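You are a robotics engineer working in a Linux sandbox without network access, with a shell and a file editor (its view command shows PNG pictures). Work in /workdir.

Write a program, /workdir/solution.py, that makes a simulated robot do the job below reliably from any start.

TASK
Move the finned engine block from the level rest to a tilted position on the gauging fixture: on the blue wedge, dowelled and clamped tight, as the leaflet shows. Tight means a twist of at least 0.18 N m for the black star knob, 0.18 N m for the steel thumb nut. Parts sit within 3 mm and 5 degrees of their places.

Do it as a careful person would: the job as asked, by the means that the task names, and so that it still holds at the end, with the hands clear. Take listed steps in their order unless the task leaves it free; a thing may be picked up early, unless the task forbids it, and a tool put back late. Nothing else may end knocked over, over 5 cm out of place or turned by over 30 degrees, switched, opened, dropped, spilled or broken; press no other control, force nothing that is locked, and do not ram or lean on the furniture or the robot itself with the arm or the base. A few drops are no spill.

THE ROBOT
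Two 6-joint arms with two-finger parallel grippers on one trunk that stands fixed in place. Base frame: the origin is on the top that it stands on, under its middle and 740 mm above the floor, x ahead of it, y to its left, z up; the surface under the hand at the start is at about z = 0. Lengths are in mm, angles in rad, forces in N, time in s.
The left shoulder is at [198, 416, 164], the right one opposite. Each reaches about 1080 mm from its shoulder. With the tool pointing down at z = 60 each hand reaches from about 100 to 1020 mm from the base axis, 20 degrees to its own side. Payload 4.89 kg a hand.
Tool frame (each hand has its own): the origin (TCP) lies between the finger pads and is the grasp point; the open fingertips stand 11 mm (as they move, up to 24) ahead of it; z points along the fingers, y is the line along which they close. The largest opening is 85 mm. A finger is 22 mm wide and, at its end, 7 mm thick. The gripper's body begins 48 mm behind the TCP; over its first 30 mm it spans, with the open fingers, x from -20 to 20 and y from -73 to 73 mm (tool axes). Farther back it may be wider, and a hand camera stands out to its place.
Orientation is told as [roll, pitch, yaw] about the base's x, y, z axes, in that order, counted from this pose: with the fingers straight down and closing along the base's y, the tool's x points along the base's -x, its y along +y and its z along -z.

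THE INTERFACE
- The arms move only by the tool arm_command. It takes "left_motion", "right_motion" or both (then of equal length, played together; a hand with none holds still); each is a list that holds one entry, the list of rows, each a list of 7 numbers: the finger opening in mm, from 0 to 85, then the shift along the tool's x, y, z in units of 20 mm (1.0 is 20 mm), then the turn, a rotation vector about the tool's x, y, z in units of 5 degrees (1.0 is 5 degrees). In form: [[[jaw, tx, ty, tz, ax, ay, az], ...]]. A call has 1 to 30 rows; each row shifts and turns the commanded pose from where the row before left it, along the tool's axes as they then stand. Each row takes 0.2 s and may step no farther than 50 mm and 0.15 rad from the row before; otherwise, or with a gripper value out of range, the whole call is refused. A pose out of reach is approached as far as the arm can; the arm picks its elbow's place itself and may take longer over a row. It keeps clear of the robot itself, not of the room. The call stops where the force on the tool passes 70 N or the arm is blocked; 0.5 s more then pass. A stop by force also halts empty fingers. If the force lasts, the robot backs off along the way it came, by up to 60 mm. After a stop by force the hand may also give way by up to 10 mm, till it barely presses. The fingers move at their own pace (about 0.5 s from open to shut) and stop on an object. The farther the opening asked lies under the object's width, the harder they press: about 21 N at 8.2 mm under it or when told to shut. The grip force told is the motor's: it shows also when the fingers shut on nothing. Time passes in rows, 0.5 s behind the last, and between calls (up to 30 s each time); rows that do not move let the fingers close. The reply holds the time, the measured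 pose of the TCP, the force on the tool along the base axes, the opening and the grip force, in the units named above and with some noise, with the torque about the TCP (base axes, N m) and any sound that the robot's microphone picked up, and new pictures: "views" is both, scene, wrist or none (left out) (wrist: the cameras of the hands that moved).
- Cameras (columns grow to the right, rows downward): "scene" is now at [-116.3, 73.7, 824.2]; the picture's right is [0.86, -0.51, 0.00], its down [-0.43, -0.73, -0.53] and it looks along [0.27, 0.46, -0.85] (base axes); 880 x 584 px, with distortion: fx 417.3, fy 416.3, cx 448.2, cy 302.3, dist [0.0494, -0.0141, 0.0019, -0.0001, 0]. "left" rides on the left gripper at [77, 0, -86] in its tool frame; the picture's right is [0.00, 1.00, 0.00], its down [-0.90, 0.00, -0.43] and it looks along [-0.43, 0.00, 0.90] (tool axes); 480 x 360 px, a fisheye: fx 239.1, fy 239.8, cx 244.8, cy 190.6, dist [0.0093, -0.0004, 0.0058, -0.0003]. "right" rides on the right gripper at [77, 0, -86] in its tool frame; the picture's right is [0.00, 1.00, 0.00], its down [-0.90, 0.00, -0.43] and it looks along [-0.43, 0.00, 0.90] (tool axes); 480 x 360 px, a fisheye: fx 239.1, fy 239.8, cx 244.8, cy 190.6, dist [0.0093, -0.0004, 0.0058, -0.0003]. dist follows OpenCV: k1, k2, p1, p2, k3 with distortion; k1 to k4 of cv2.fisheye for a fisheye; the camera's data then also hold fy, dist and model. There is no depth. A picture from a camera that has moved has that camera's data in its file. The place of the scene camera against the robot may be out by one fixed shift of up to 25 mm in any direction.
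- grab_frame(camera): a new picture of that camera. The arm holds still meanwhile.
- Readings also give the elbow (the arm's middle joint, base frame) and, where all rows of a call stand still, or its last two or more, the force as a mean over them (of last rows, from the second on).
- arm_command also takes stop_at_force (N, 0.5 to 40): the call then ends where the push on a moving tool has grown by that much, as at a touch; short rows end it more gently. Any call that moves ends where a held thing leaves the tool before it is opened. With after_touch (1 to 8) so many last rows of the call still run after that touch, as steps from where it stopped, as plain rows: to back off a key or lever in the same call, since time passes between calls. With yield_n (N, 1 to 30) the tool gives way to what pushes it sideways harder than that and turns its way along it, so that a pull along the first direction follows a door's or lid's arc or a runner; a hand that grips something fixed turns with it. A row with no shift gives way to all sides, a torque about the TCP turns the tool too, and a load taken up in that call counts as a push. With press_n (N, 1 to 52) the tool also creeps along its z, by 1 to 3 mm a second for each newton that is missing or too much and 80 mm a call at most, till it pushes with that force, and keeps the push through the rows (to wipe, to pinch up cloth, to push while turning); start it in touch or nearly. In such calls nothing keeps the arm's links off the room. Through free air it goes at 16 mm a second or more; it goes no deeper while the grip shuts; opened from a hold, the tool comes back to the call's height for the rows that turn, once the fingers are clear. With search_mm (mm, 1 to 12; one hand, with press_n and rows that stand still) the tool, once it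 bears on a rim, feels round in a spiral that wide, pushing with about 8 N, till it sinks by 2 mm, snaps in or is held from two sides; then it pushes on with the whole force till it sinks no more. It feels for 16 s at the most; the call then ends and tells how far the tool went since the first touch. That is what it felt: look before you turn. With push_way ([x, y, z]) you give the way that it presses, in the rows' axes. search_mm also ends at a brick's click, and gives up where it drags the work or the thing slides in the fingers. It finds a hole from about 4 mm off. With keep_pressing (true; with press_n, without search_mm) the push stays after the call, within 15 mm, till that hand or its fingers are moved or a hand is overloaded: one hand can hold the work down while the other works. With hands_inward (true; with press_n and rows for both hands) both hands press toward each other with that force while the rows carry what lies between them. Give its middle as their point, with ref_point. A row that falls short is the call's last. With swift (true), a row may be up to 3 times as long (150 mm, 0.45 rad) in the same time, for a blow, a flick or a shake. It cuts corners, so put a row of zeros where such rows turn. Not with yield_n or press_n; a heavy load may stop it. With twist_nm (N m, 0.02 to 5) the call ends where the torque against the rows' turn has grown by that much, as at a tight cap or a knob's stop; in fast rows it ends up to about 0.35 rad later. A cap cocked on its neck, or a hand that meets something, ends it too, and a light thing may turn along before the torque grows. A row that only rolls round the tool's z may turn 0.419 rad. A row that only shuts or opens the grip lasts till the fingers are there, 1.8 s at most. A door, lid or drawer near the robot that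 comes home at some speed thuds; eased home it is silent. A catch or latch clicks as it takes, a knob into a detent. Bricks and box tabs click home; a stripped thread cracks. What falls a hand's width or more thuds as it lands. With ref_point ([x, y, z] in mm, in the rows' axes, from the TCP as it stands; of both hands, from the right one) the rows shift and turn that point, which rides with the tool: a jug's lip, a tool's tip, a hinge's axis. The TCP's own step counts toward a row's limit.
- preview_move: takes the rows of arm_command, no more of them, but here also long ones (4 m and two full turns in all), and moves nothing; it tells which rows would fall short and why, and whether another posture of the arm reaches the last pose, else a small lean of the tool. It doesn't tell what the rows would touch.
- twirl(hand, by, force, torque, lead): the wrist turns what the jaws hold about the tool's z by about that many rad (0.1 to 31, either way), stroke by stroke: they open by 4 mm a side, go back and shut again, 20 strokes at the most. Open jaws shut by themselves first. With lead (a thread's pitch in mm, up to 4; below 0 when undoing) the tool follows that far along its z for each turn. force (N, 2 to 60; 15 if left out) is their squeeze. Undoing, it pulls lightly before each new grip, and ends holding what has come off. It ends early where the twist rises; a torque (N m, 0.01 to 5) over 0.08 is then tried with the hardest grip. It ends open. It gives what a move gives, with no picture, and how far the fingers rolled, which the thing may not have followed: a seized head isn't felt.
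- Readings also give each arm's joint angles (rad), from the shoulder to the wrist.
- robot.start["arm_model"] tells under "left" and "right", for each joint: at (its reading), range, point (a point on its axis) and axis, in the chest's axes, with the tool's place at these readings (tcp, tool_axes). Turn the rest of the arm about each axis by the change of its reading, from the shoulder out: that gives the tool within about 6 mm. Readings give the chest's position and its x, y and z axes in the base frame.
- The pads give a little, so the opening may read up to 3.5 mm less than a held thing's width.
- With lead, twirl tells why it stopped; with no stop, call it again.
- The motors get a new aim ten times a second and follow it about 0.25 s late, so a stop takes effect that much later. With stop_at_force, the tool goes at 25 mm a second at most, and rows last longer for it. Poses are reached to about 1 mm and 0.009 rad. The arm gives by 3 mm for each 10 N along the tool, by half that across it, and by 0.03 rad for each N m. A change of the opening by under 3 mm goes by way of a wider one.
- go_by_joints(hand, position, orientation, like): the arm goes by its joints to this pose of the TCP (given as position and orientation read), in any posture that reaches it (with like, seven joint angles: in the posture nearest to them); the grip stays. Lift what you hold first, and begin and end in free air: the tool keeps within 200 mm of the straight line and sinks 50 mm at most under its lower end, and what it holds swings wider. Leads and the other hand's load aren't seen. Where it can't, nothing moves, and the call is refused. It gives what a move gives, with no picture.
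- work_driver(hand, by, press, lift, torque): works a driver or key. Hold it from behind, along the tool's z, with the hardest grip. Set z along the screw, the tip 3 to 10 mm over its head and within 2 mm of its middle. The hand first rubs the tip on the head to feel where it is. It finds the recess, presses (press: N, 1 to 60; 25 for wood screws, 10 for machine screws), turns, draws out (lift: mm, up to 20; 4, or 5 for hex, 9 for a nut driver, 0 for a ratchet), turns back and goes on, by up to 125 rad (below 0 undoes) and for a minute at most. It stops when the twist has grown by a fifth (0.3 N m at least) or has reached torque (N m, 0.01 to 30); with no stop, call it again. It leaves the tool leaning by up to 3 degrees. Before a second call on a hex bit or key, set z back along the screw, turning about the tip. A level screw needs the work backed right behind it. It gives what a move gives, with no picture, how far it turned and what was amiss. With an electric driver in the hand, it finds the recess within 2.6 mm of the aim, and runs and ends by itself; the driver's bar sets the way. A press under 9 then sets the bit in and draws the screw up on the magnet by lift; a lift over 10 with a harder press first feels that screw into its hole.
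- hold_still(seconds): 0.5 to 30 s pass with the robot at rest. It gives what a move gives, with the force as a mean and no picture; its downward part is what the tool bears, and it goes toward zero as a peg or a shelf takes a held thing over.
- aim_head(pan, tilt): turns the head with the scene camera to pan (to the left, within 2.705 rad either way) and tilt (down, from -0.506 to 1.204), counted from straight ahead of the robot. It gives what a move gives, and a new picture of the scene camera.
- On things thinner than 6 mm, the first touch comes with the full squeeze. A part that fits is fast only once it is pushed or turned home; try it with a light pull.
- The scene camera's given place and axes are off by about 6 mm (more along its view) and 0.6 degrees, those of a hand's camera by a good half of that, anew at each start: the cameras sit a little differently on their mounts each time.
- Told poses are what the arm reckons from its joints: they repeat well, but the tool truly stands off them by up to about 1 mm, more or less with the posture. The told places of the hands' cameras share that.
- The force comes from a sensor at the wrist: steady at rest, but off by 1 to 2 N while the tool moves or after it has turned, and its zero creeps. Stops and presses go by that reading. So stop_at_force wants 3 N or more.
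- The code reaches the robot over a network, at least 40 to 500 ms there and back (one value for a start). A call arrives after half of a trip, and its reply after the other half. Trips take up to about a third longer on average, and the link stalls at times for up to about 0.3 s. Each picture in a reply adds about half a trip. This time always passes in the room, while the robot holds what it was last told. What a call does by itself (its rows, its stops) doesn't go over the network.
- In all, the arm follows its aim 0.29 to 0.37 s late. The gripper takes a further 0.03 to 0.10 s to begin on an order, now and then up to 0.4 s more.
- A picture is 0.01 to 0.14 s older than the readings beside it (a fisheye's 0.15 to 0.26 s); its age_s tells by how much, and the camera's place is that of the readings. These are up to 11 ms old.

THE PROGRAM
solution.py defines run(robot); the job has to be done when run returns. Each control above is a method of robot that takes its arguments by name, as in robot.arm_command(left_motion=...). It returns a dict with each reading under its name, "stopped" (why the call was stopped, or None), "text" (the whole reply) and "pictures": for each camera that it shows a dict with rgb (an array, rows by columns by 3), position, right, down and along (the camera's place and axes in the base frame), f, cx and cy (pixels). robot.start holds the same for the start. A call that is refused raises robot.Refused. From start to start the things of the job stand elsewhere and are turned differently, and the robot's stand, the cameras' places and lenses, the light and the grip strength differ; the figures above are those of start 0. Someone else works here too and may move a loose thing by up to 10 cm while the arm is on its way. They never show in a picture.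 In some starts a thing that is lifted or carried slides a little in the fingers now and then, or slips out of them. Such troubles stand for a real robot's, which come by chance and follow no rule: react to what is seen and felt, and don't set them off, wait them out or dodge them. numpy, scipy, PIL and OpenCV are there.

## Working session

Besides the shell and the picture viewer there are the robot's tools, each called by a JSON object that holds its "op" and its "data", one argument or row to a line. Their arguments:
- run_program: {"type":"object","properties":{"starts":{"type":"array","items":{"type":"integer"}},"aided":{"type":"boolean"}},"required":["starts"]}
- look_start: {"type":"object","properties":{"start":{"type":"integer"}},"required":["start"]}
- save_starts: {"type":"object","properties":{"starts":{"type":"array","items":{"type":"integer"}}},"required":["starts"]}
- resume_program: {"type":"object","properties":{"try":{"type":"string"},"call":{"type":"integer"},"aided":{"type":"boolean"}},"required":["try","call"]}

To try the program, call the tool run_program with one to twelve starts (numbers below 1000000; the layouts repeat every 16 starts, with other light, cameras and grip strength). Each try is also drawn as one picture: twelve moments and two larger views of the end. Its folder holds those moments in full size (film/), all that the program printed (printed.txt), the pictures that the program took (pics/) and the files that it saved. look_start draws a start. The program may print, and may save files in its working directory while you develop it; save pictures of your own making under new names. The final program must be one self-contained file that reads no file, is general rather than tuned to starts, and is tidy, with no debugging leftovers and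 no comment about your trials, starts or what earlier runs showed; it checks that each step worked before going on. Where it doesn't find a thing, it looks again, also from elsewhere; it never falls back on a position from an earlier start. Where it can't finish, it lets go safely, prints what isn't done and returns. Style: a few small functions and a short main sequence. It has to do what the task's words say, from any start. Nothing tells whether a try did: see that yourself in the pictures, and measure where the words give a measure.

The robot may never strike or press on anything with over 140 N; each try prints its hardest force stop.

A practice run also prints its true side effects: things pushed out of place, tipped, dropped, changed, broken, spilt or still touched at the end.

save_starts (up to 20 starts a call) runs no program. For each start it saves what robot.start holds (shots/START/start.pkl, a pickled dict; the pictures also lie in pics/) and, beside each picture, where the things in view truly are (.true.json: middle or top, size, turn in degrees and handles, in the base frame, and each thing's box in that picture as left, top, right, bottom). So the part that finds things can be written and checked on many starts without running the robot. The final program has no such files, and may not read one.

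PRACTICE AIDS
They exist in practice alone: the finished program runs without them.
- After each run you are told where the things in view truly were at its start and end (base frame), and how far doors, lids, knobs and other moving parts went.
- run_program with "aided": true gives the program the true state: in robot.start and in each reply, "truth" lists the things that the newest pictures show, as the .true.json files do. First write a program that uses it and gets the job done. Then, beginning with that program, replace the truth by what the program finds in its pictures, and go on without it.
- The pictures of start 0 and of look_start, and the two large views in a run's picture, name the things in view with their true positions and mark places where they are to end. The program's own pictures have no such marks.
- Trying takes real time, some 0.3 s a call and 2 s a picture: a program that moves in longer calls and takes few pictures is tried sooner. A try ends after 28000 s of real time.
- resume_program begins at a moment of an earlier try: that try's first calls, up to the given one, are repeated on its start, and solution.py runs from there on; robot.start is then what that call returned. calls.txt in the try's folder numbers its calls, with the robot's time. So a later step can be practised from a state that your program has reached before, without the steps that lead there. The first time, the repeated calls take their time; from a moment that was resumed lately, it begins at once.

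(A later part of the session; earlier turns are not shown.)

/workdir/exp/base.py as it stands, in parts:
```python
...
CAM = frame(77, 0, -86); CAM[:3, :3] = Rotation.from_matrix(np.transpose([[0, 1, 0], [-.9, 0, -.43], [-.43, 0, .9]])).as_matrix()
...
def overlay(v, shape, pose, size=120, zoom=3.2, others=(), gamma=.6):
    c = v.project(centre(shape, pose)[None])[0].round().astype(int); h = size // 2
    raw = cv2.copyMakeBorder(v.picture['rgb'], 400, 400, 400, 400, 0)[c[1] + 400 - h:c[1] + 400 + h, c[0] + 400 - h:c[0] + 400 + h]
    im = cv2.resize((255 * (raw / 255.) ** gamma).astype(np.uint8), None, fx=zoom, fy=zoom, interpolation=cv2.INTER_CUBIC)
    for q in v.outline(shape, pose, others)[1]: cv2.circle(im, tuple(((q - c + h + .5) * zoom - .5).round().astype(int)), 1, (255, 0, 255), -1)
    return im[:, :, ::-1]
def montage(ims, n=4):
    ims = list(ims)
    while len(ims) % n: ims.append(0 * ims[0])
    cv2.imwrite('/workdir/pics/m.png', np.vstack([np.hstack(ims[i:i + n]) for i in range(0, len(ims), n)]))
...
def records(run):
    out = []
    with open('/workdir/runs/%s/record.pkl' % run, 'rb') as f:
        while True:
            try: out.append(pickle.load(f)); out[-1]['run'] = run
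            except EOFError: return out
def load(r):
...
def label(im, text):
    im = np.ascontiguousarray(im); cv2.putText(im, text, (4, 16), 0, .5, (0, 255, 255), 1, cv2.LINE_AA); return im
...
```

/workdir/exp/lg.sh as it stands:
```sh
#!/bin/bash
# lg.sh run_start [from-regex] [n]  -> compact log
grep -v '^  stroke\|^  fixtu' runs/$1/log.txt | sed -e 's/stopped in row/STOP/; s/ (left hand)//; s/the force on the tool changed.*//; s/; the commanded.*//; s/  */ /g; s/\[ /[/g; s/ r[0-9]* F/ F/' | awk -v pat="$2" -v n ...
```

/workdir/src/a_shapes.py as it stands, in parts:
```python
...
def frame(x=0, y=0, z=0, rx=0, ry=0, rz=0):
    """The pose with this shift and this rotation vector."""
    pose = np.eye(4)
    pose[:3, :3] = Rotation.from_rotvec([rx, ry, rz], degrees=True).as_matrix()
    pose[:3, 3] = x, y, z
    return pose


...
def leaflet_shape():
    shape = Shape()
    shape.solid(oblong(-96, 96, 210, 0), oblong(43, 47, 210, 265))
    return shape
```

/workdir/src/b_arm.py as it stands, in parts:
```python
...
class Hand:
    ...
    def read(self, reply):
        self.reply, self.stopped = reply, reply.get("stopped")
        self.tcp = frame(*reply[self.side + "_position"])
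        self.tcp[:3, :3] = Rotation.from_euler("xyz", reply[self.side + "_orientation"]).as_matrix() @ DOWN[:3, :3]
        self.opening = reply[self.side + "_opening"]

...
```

View /workdir/pics/m.png

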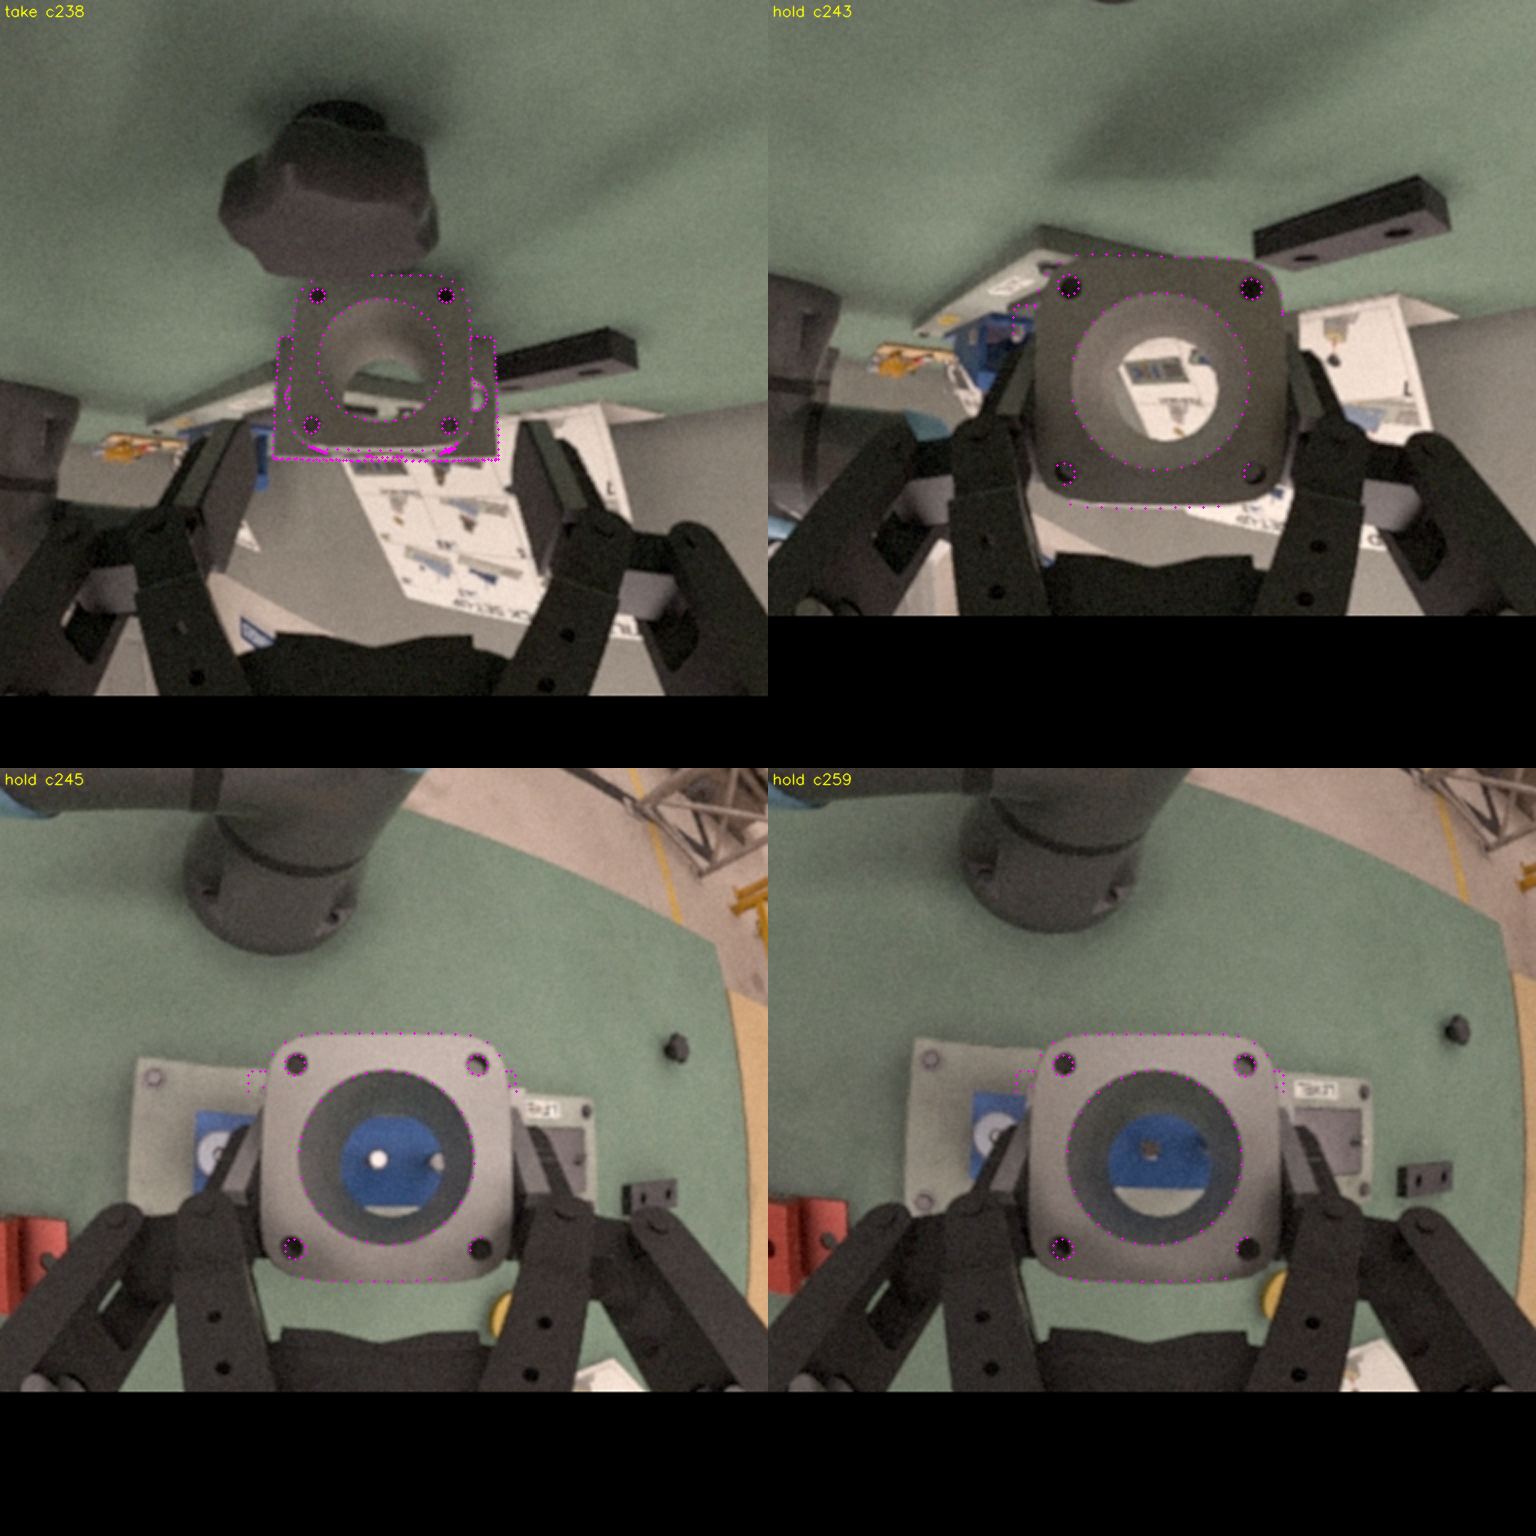

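```bash
cd /workdir; exp/lg.sh 036_start0 "FITTED thumb" 100 | grep  "dowel\|TROUBLE\|shut" | grep -v holder | head -20; cat > /tmp/a.py <<'E'
exec(open('/workdir/exp/base.py').read())
ims=[]
for r in records('036_start0'):
    if r['call'] in (441,444):
        V,k,T=load(r)
        for v in V: 
            v.tcp=v.tcp@v.told_mount@inv(CAM); ims.append(label(overlay(v,k.shape,r['pose'],96,4,T,1),'%s c%d'%(r['tag'],r['call'])))
            ims.append(overlay(v,k.shape,r['pose'],96,4,[(k.shape,frame(z=10)@r['pose'])]*0+[(leaflet_shape(),frame(*r['pose'][:2,3],-5))],1))
montage(ims,2 if 0 else 4)
E
python3 /tmp/a.py
```

```text
inspect dowel 0.86 [388.8 709. 17.9 -0.1 0. ] seat [-147.77 103.15 -119.9 -15.61 -15.71 88.78] c383 t644 F[3.1 0. 1.4] jaw 84.8 
grip dowel seat 22.8 take 11.7 cost 0.3 15
take dowel 0.78 [-0.6 0.35 -0. 0. -0. 0. ] c386 t648 F[2.7 -0.4 1.5] jaw 28.3 
 shut [-0.45 0.01 -0.08 0.13 0.32 -0.07] c389 t654 F[-0.2 0.6 0.1] jaw 12.0 
TROUBLE the dowel did not come along: STOP 7: the held thing left the tool
 found dowel 0.82 2 [360.4 916.7 18. 0.2 0. ]
 found dowel 0.50 2 [404.5 692.4 5.8 -68. 90. ]
inspect dowel 0.83 [360.1 917.5 18.2 -0.7 0. ] seat [-343.87 74.85 -190.87 -15.51 -15.77 88.2 ] c416 t729 F[-0.3 0. 0.1] jaw 84.8 
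grip dowel seat 22.8 take 11.7 cost 0.3 15
take dowel 0.83 [-0.52 0.18 -0. -0. -0. -0.01] c419 t733 F[0.5 -0.7 0. ] jaw 28.3 
 shut [-0.58 0.01 0.37 -0.29 -0.09 0.35] c422 t739 F[-0.4 0.7 -0.3] jaw 12.0 
inspect dowel 0.61 [285.7 521.9 79.8 57. 23.2] seat [-0.42 0.51 1.02 4.98 -2.06 149.17] c437 t768 F[-0.1 0.1 -0.2] jaw 85.1 
FITTED dowel c437 t768 F[-0.1 0.1 -0.2] jaw 85.1 
inspect dowel 0.36 [405.5 695.8 5.9 -42.4 90. ] seat [-226.5 106.05 -113.7 -42.89 65.42 30.08] c441 t777 F[-0.7 0.2 -1. ] jaw 85.1 
grip dowel seat 11.6 take 3.6 cost 7.7 8
take dowel 0.30 [-0.02 0.12 1.12 -0.02 -0. -0. ] c444 t783 F[-2.4 -0.4 -1.3] jaw 27.7 
TROUBLE the dowel has been moved c444 t783 F[-2.4 -0.4 -1.3] jaw 27.7 
```

View /workdir/pics/m.png

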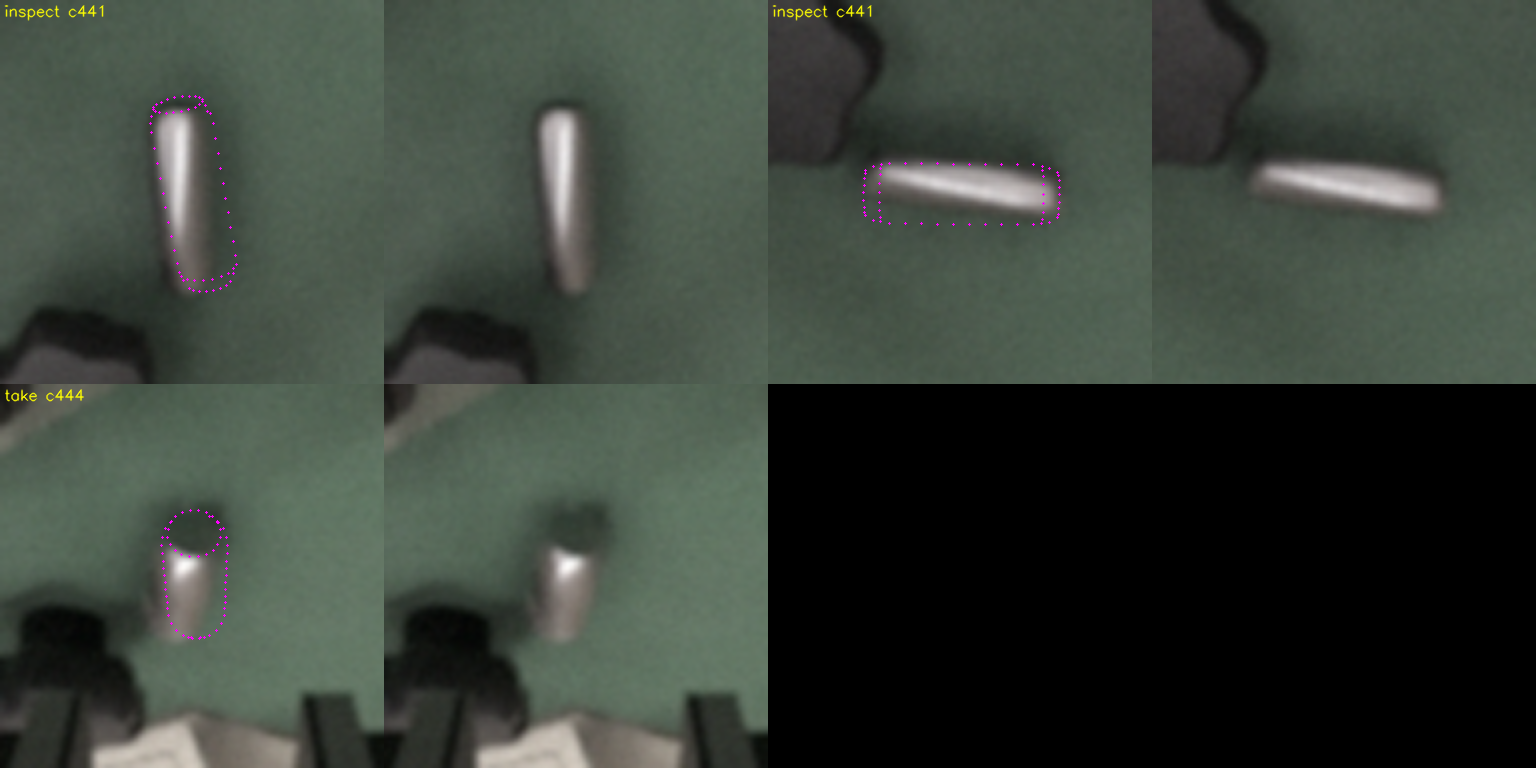

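```bash
cd /workdir
for s in 0 1 3 18; do echo $s $(grep -c stroke runs/036_start$s/log.txt); grep "stroke\|proof\|centre" runs/036_start$s/log.txt | sed -e 's/  */ /g; s/stopped in row/STOP/; s/; the comm.*//' | cut -c1-150 | awk 'NR<4||/STOP|proof/'; done; exp/lg.sh 036_start0 "FITTED blue" 400 | grep -v "travel" | sed -n 9,40p
```

```text
0 14
 centre 1.48 c87 t208 r295 F[-2.6 0. 0.6] jaw 28.8 
 centre -1.44 c91 t216 r303 F[ 0.4 1.7 -0.5] jaw 28.8 
 stroke 0.12 [ -9.19 4.89 0.56 0.22 0.02 122.58] c95 t222 r310 F[0.5 0.5 0.8] jaw 28.8 STOP 8 (right hand): the torque grew by the amount asked
 proof 0.01 [0.04 0.02 0.04 0.04 0.04 0.02 0.06 0.05 0.06 0.05 0.05 0.07] c111 t243 r336 F[ 0.8 4.2 -0.2] jaw 28.8 
 stroke 0.11 [-10.01 4.9 0.16 -0.22 0.09 127.97] c115 t251 r344 F[0.5 0.8 1. ] jaw 29.7 STOP 8 (right hand): the torque grew by the amount asked
 proof -0.02 [0.04 0.01 0. 0.04 0.04 0.04 0.04 0.05 0.05 0.02 0.03 0.03] c131 t272 r369 F[-0.5 -1.4 -0.5] jaw 29.7 
 stroke 0.11 [ -9.18 5.3 0.26 0.04 0.12 121.72] c135 t279 r376 F[0.9 1.8 0.3] jaw 29.7 STOP 8 (right hand): the torque grew by the amount asked
 proof -0.02 [0.02 0.03 0.03 0.03 0.01 0.02 0.05 0.03 0.04 0.02 0.04 0.04] c151 t300 r398 F[-0.6 -1.2 0.2] jaw 29.7 
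 stroke 0.09 [ -9.18 5.3 -0.44 0.17 0.21 120.64] c155 t307 r407 F[0.1 1.6 0.9] jaw 28.8 STOP 8 (right hand): the torque grew by the amount asked
 proof 0.01 [0.04 0.03 0.02 0.04 0.05 0.04 0.04 0.05 0.07 0.06 0.05 0.06] c171 t328 r433 F[-0.8 -0.9 -0.4] jaw 28.8 
 stroke 0.11 [ -9.14 5.08 0.46 0.22 0.02 119.32] c175 t335 r441 F[-0.3 1. 0.6] jaw 29.1 STOP 8 (right hand): the torque grew by the amount asked
 proof -0.00 [0.03 0.03 0.03 0.03 0.04 0.05 0.03 0.02 0.05 0.04 0.05 0.05] c191 t356 r471 F[ 0.7 0.6 -0.2] jaw 28.8 
 stroke 0.09 [ -9.84 4.76 0.26 0.16 0.22 128.89] c195 t364 r478 F[0.7 1.3 2.2] jaw 29.7 STOP 8 (right hand): the torque grew by the amount asked
 proof -0.01 [0.04 0.02 0.01 0.01 0.03 0.05 0.04 0.04 0.05 0.05 0.05 0.06] c211 t384 r500 F[-0.9 -0.9 0.1] jaw 29.7 
 stroke 0.14 [-10.8 4.28 -0.24 -0.16 -0.13 138.17] c215 t392 r508 F[0.3 1.7 1.5] jaw 29.7 STOP 8 (right hand): the torque grew by the amount asked
 proof -0.03 [ 0.02 -0. 0.01 0.01 0.01 0.02 0.03 0.02 0.03 0.02 0.03 0.04] c231 t413 r532 F[1. 1.7 1. ] jaw 29.7 
 stroke 0.13 [-10.26 4.76 0.26 -0.29 0.11 129.8 ] c235 t421 r542 F[-1.3 1.2 1. ] jaw 29.7 STOP 9 (right hand): the torque grew by the amount asked
 proof -0.01 [0.03 0.05 0.04 0.03 0.04 0.05 0.06 0.05 0.04 0.04 0.04 0.04] c251 t442 r569 F[-0.7 -0.8 0.7] jaw 29.7 
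 stroke 0.10 [ -8.83 5.83 0.57 0.55 -0.12 114.56] c255 t450 r577 F[1.3 1.3 1.4] jaw 28.8 STOP 7 (right hand): the torque grew by the amount asked
 proof 0.01 [0.05 0.04 0.04 0.04 0.04 0.06 0.05 0.06 0.04 0.05 0.07 0.06] c271 t470 r601 F[-0.9 -1.3 0.1] jaw 29.1 
 stroke 0.11 [ -8.7 5.17 0.56 -0.04 -0.15 117.48] c275 t477 r610 F[-1.4 3.4 0.9] jaw 28.8 STOP 8 (right hand): the torque grew by the amount asked
 proof 0.03 [0.02 0.04 0.03 0.04 0.06 0.05 0.05 0.05 0.04 0.06 0.06 0.06] c291 t498 r644 F[-0.8 -0.5 0.3] jaw 28.8 
 stroke 0.11 [ -8.23 5.36 -0.14 0.34 -0.07 111.93] c295 t505 r654 F[1.6 0.8 0.7] jaw 29.1 STOP 7 (right hand): the torque grew by the amount asked
 proof 0.02 [0.03 0.05 0.05 0.05 0.03 0.05 0.05 0.06 0.06 0.04 0.08 0.07] c311 t526 r687 F[-1.2 -1.2 0.1] jaw 29.7 
 stroke 0.12 [-10.31 4.57 0.36 -0.19 -0.18 131.98] c315 t533 r696 F[0.2 0.1 1.6] jaw 28.8 STOP 8 (right hand): the torque grew by the amount asked
 proof -0.03 [-0.01 0.01 -0. -0.01 0. 0.01 0. 0.01 0.03 0.02 0.03 0.02] c331 t554 r728 F[-1. -0.1 -0.4] jaw 30.0 
 stroke 0.09 [ -9.82 4.44 0.76 -0.03 0.15 128.49] c335 t561 r736 F[1.6 0.7 1.1] jaw 29.7 STOP 8 (right hand): the torque grew by the amount asked
 proof -0.01 [-0. 0.02 -0.01 0.02 0.02 0.04 0.02 0.03 0.03 0.04 0.03 0.03] c351 t582 r771 F[-0.7 -1.1 0.6] jaw 29.1 
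 stroke -0.02 [-6.79 6.12 -0.23 0.03 0.16 96.4 ] c355 t589 r779 F[-0.7 2.2 -0.3] jaw 28.8 STOP 7 (right hand): the torque grew by the amount asked
 proof -0.00 [0.02 0.12 0.14 0.17 0.25 0.25 0.32 0.34] c367 t604 r800 F[-0.2 -1.1 0. ] jaw 29.1 
1 15
 centre 1.05 c89 t232 r303 F[-4. 4. -0.7] jaw 28.8 
 centre 0.46 c93 t239 r310 F[-0.4 -3.4 1. ] jaw 28.8 
 stroke -0.02 [-0.09 0.26 0.2 -0.11 -0.17 0.03] c97 t249 r320 F[-0.3 -0.5 0.5] jaw 40.0 
 stroke 0.06 [-10.91 4.7 -0.59 0.27 -0.06 134.96] c102 t274 r351 F[-1.7 1. 0.2] jaw 28.8 STOP 8 (right hand): the torque grew by the amount asked
 proof 0.02 [0.06 0.06 0.06 0.05 0.06 0.05 0.05 0.07 0.07 0.07 0.07 0.05] c118 t296 r374 F[-0.1 -0.4 3. ] jaw 29.7 
 stroke -0.33 [-1.02 6.09 -1.3 0.18 -0. 49.65] c130 t350 r442 F[ 0.3 -0.4 0.1] jaw 29.3 STOP 5 (right hand): the torque grew by the amount asked
 proof -0.02 [0.37] c135 t357 r450 F[ 0.6 -1.3 0.3] jaw 29.7 
3 15
 centre 0.44 c87 t201 r272 F[-2.6 2.3 -0.1] jaw 28.8 
 centre -0.16 c91 t207 r276 F[-1.4 0.7 -2.2] jaw 28.8 
 stroke 0.00 [ 0.15 0.95 0.16 -0.12 0.03 -0.19] c95 t215 r285 F[0.1 0.2 0. ] jaw 40.0 
 stroke 0.06 [-12.12 3.82 -0.53 0.16 -0.24 149.01] c108 t281 r371 F[ 1.4 -2.1 2.9] jaw 28.8 STOP 9 (right hand): the torque grew by the amount asked
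 proof 0.01 [0.02 0.04 0.02 0.02 0.03 0.02 0.04 0.05 0.03 0.04 0.05 0.03] c124 t300 r403 F[ 0. -1.5 0.4] jaw 28.8 
 stroke -0.22 [-2.01 3.7 0.47 -0.01 -0.14 40.72] c128 t306 r409 F[-0.4 1.6 0.9] jaw 28.8 STOP 5 (right hand): the torque grew by the amount asked
 proof -0.02 [0.13 0.08 0.11 0.2 0.3 0.28 0.37] c139 t317 r427 F[-0.1 -1.3 -0.2] jaw 28.8 
18 28
 centre 0.67 c95 t216 r296 F[-1.2 1.1 1.1] jaw 29.1 
 centre -0.56 c99 t222 r301 F[0.4 0.5 0.3] jaw 29.1 
 stroke 0.00 [-0.34 0.82 0.11 0.11 0.07 -0.13] c103 t230 r309 F[0. 0.2 0.1] jaw 40.4 
 stroke -0.30 [-4.24 7.15 -1.39 0.31 0.07 72.87] c117 t292 r386 F[-0.8 -2.5 -0.8] jaw 29.1 STOP 7 (right hand): the torque grew by the amount asked
 proof -0.00 [0.19 0.15 0.1 0.05 0.24 0.39] c127 t304 r401 F[-0.4 -0.5 -0.3] jaw 29.1 
 stroke -0.06 [ 0.24 -0.25 -1.17 -0.1 -0.24 133.01] c357 t779 r1014 F[ 0. -2.7 -2.1] jaw 38.8 STOP 9 (left hand): the torque grew by the amount asked
 proof 0.01 [ 0.14 0.02 -0.01 0.05 0.39] c366 t792 r1033 F[-1.9 -2.6 2.5] jaw 38.0 
 over [-0.03 0.39 17.37 0.08 0.12 0.18] c70 t172 F[0. -0.1 -0.7] jaw 28.8 
 touch 1.3 [-1.08 -0.64 9.29 -0.32 0.12 0.01] c71 t173 F[0.7 0.3 -3.3] jaw 28.8 STOP 4: 
 press 1.2 [-1.08 -0.64 9.21 -0.6 0.12 0.06] c72 t175 F[-4.3 4.7 9.6] jaw 28.8 
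inspect thumb nut 0.61 [285.9 399. 40.2 -134.8 0. ] seat [-0.8 -0.26 6.96 0. -0. -44.92] c79 t186 F[1.5 0.2 2.1] jaw 84.8 
tighten thumb nut right 6 105 150 120
 centre 1.48 c87 t208 F[-2.6 0. 0.6] jaw 28.8 
 centre -1.44 c91 t216 F[0.4 1.7 -0.5] jaw 28.8 
 proof 0.01 [0.04 0.02 0.04 0.04 0.04 0.02 0.06 0.05 0.06 0.05 0.05 0.07] c111 t243 F[0.8 4.2 -0.2] jaw 28.8 
 proof -0.02 [0.04 0.01 0. 0.04 0.04 0.04 0.04 0.05 0.05 0.02 0.03 0.03] c131 t272 F[-0.5 -1.4 -0.5] jaw 29.7 
 proof -0.02 [0.02 0.03 0.03 0.03 0.01 0.02 0.05 0.03 0.04 0.02 0.04 0.04] c151 t300 F[-0.6 -1.2 0.2] jaw 29.7 
 proof 0.01 [0.04 0.03 0.02 0.04 0.05 0.04 0.04 0.05 0.07 0.06 0.05 0.06] c171 t328 F[-0.8 -0.9 -0.4] jaw 28.8 
 proof -0.00 [0.03 0.03 0.03 0.03 0.04 0.05 0.03 0.02 0.05 0.04 0.05 0.05] c191 t356 F[0.7 0.6 -0.2] jaw 28.8 
 proof -0.01 [0.04 0.02 0.01 0.01 0.03 0.05 0.04 0.04 0.05 0.05 0.05 0.06] c211 t384 F[-0.9 -0.9 0.1] jaw 29.7 
 proof -0.03 [0.02 -0. 0.01 0.01 0.01 0.02 0.03 0.02 0.03 0.02 0.03 0.04] c231 t413 F[1. 1.7 1. ] jaw 29.7 
 proof -0.01 [0.03 0.05 0.04 0.03 0.04 0.05 0.06 0.05 0.04 0.04 0.04 0.04] c251 t442 F[-0.7 -0.8 0.7] jaw 29.7 
 proof 0.01 [0.05 0.04 0.04 0.04 0.04 0.06 0.05 0.06 0.04 0.05 0.07 0.06] c271 t470 F[-0.9 -1.3 0.1] jaw 29.1 
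 proof 0.03 [0.02 0.04 0.03 0.04 0.06 0.05 0.05 0.05 0.04 0.06 0.06 0.06] c291 t498 F[-0.8 -0.5 0.3] jaw 28.8 
 proof 0.02 [0.03 0.05 0.05 0.05 0.03 0.05 0.05 0.06 0.06 0.04 0.08 0.07] c311 t526 F[-1.2 -1.2 0.1] jaw 29.7 
 proof -0.03 [-0.01 0.01 -0. -0.01 0. 0.01 0. 0.01 0.03 0.02 0.03 0.02] c331 t554 F[-1. -0.1 -0.4] jaw 30.0 
 proof -0.01 [-0. 0.02 -0.01 0.02 0.02 0.04 0.02 0.03 0.03 0.04 0.03 0.03] c351 t582 F[-0.7 -1.1 0.6] jaw 29.1 
 proof -0.00 [0.02 0.12 0.14 0.17 0.25 0.25 0.32 0.34] c367 t604 F[-0.2 -1.1 0. ] jaw 29.1 
inspect thumb nut 0.68 [286.2 399.2 32.6 -91.3 0. ] seat [-0.99 -0.03 -0.69 -0. 0. -1.38] c379 t634 F[3.1 0. 1.7] jaw 84.8 
FITTED thumb nut c379 t634 F[3.1 0. 1.7] jaw 84.8 
inspect dowel 0.86 [388.8 709. 17.9 -0.1 0. ] seat [-147.77 103.15 -119.9 -15.61 -15.71 88.78] c383 t644 F[3.1 0. 1.4] jaw 84.8 
grip dowel seat 22.8 take 11.7 cost 0.3 15
take dowel 0.78 [-0.6 0.35 -0. 0. -0. 0. ] c386 t648 F[2.7 -0.4 1.5] jaw 28.3 
 shut [-0.45 0.01 -0.08 0.13 0.32 -0.07] c389 t654 F[-0.2 0.6 0.1] jaw 12.0 
TROUBLE the dowel did not come along: STOP 7: the held thing left the tool
 found red wedge 0.81 2 [366. 202.1 66.8 -90. 0. ]
 found clamp disc 0.77 3 [177.4 856. 7.1 -0.5 0. ]
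 found engine block 0.64 5 [188.4 633. 48.4 41.4 11. ]
 found dowel holder 0.75 1 [331.3 837.7 7. 90.1 0. ]
```

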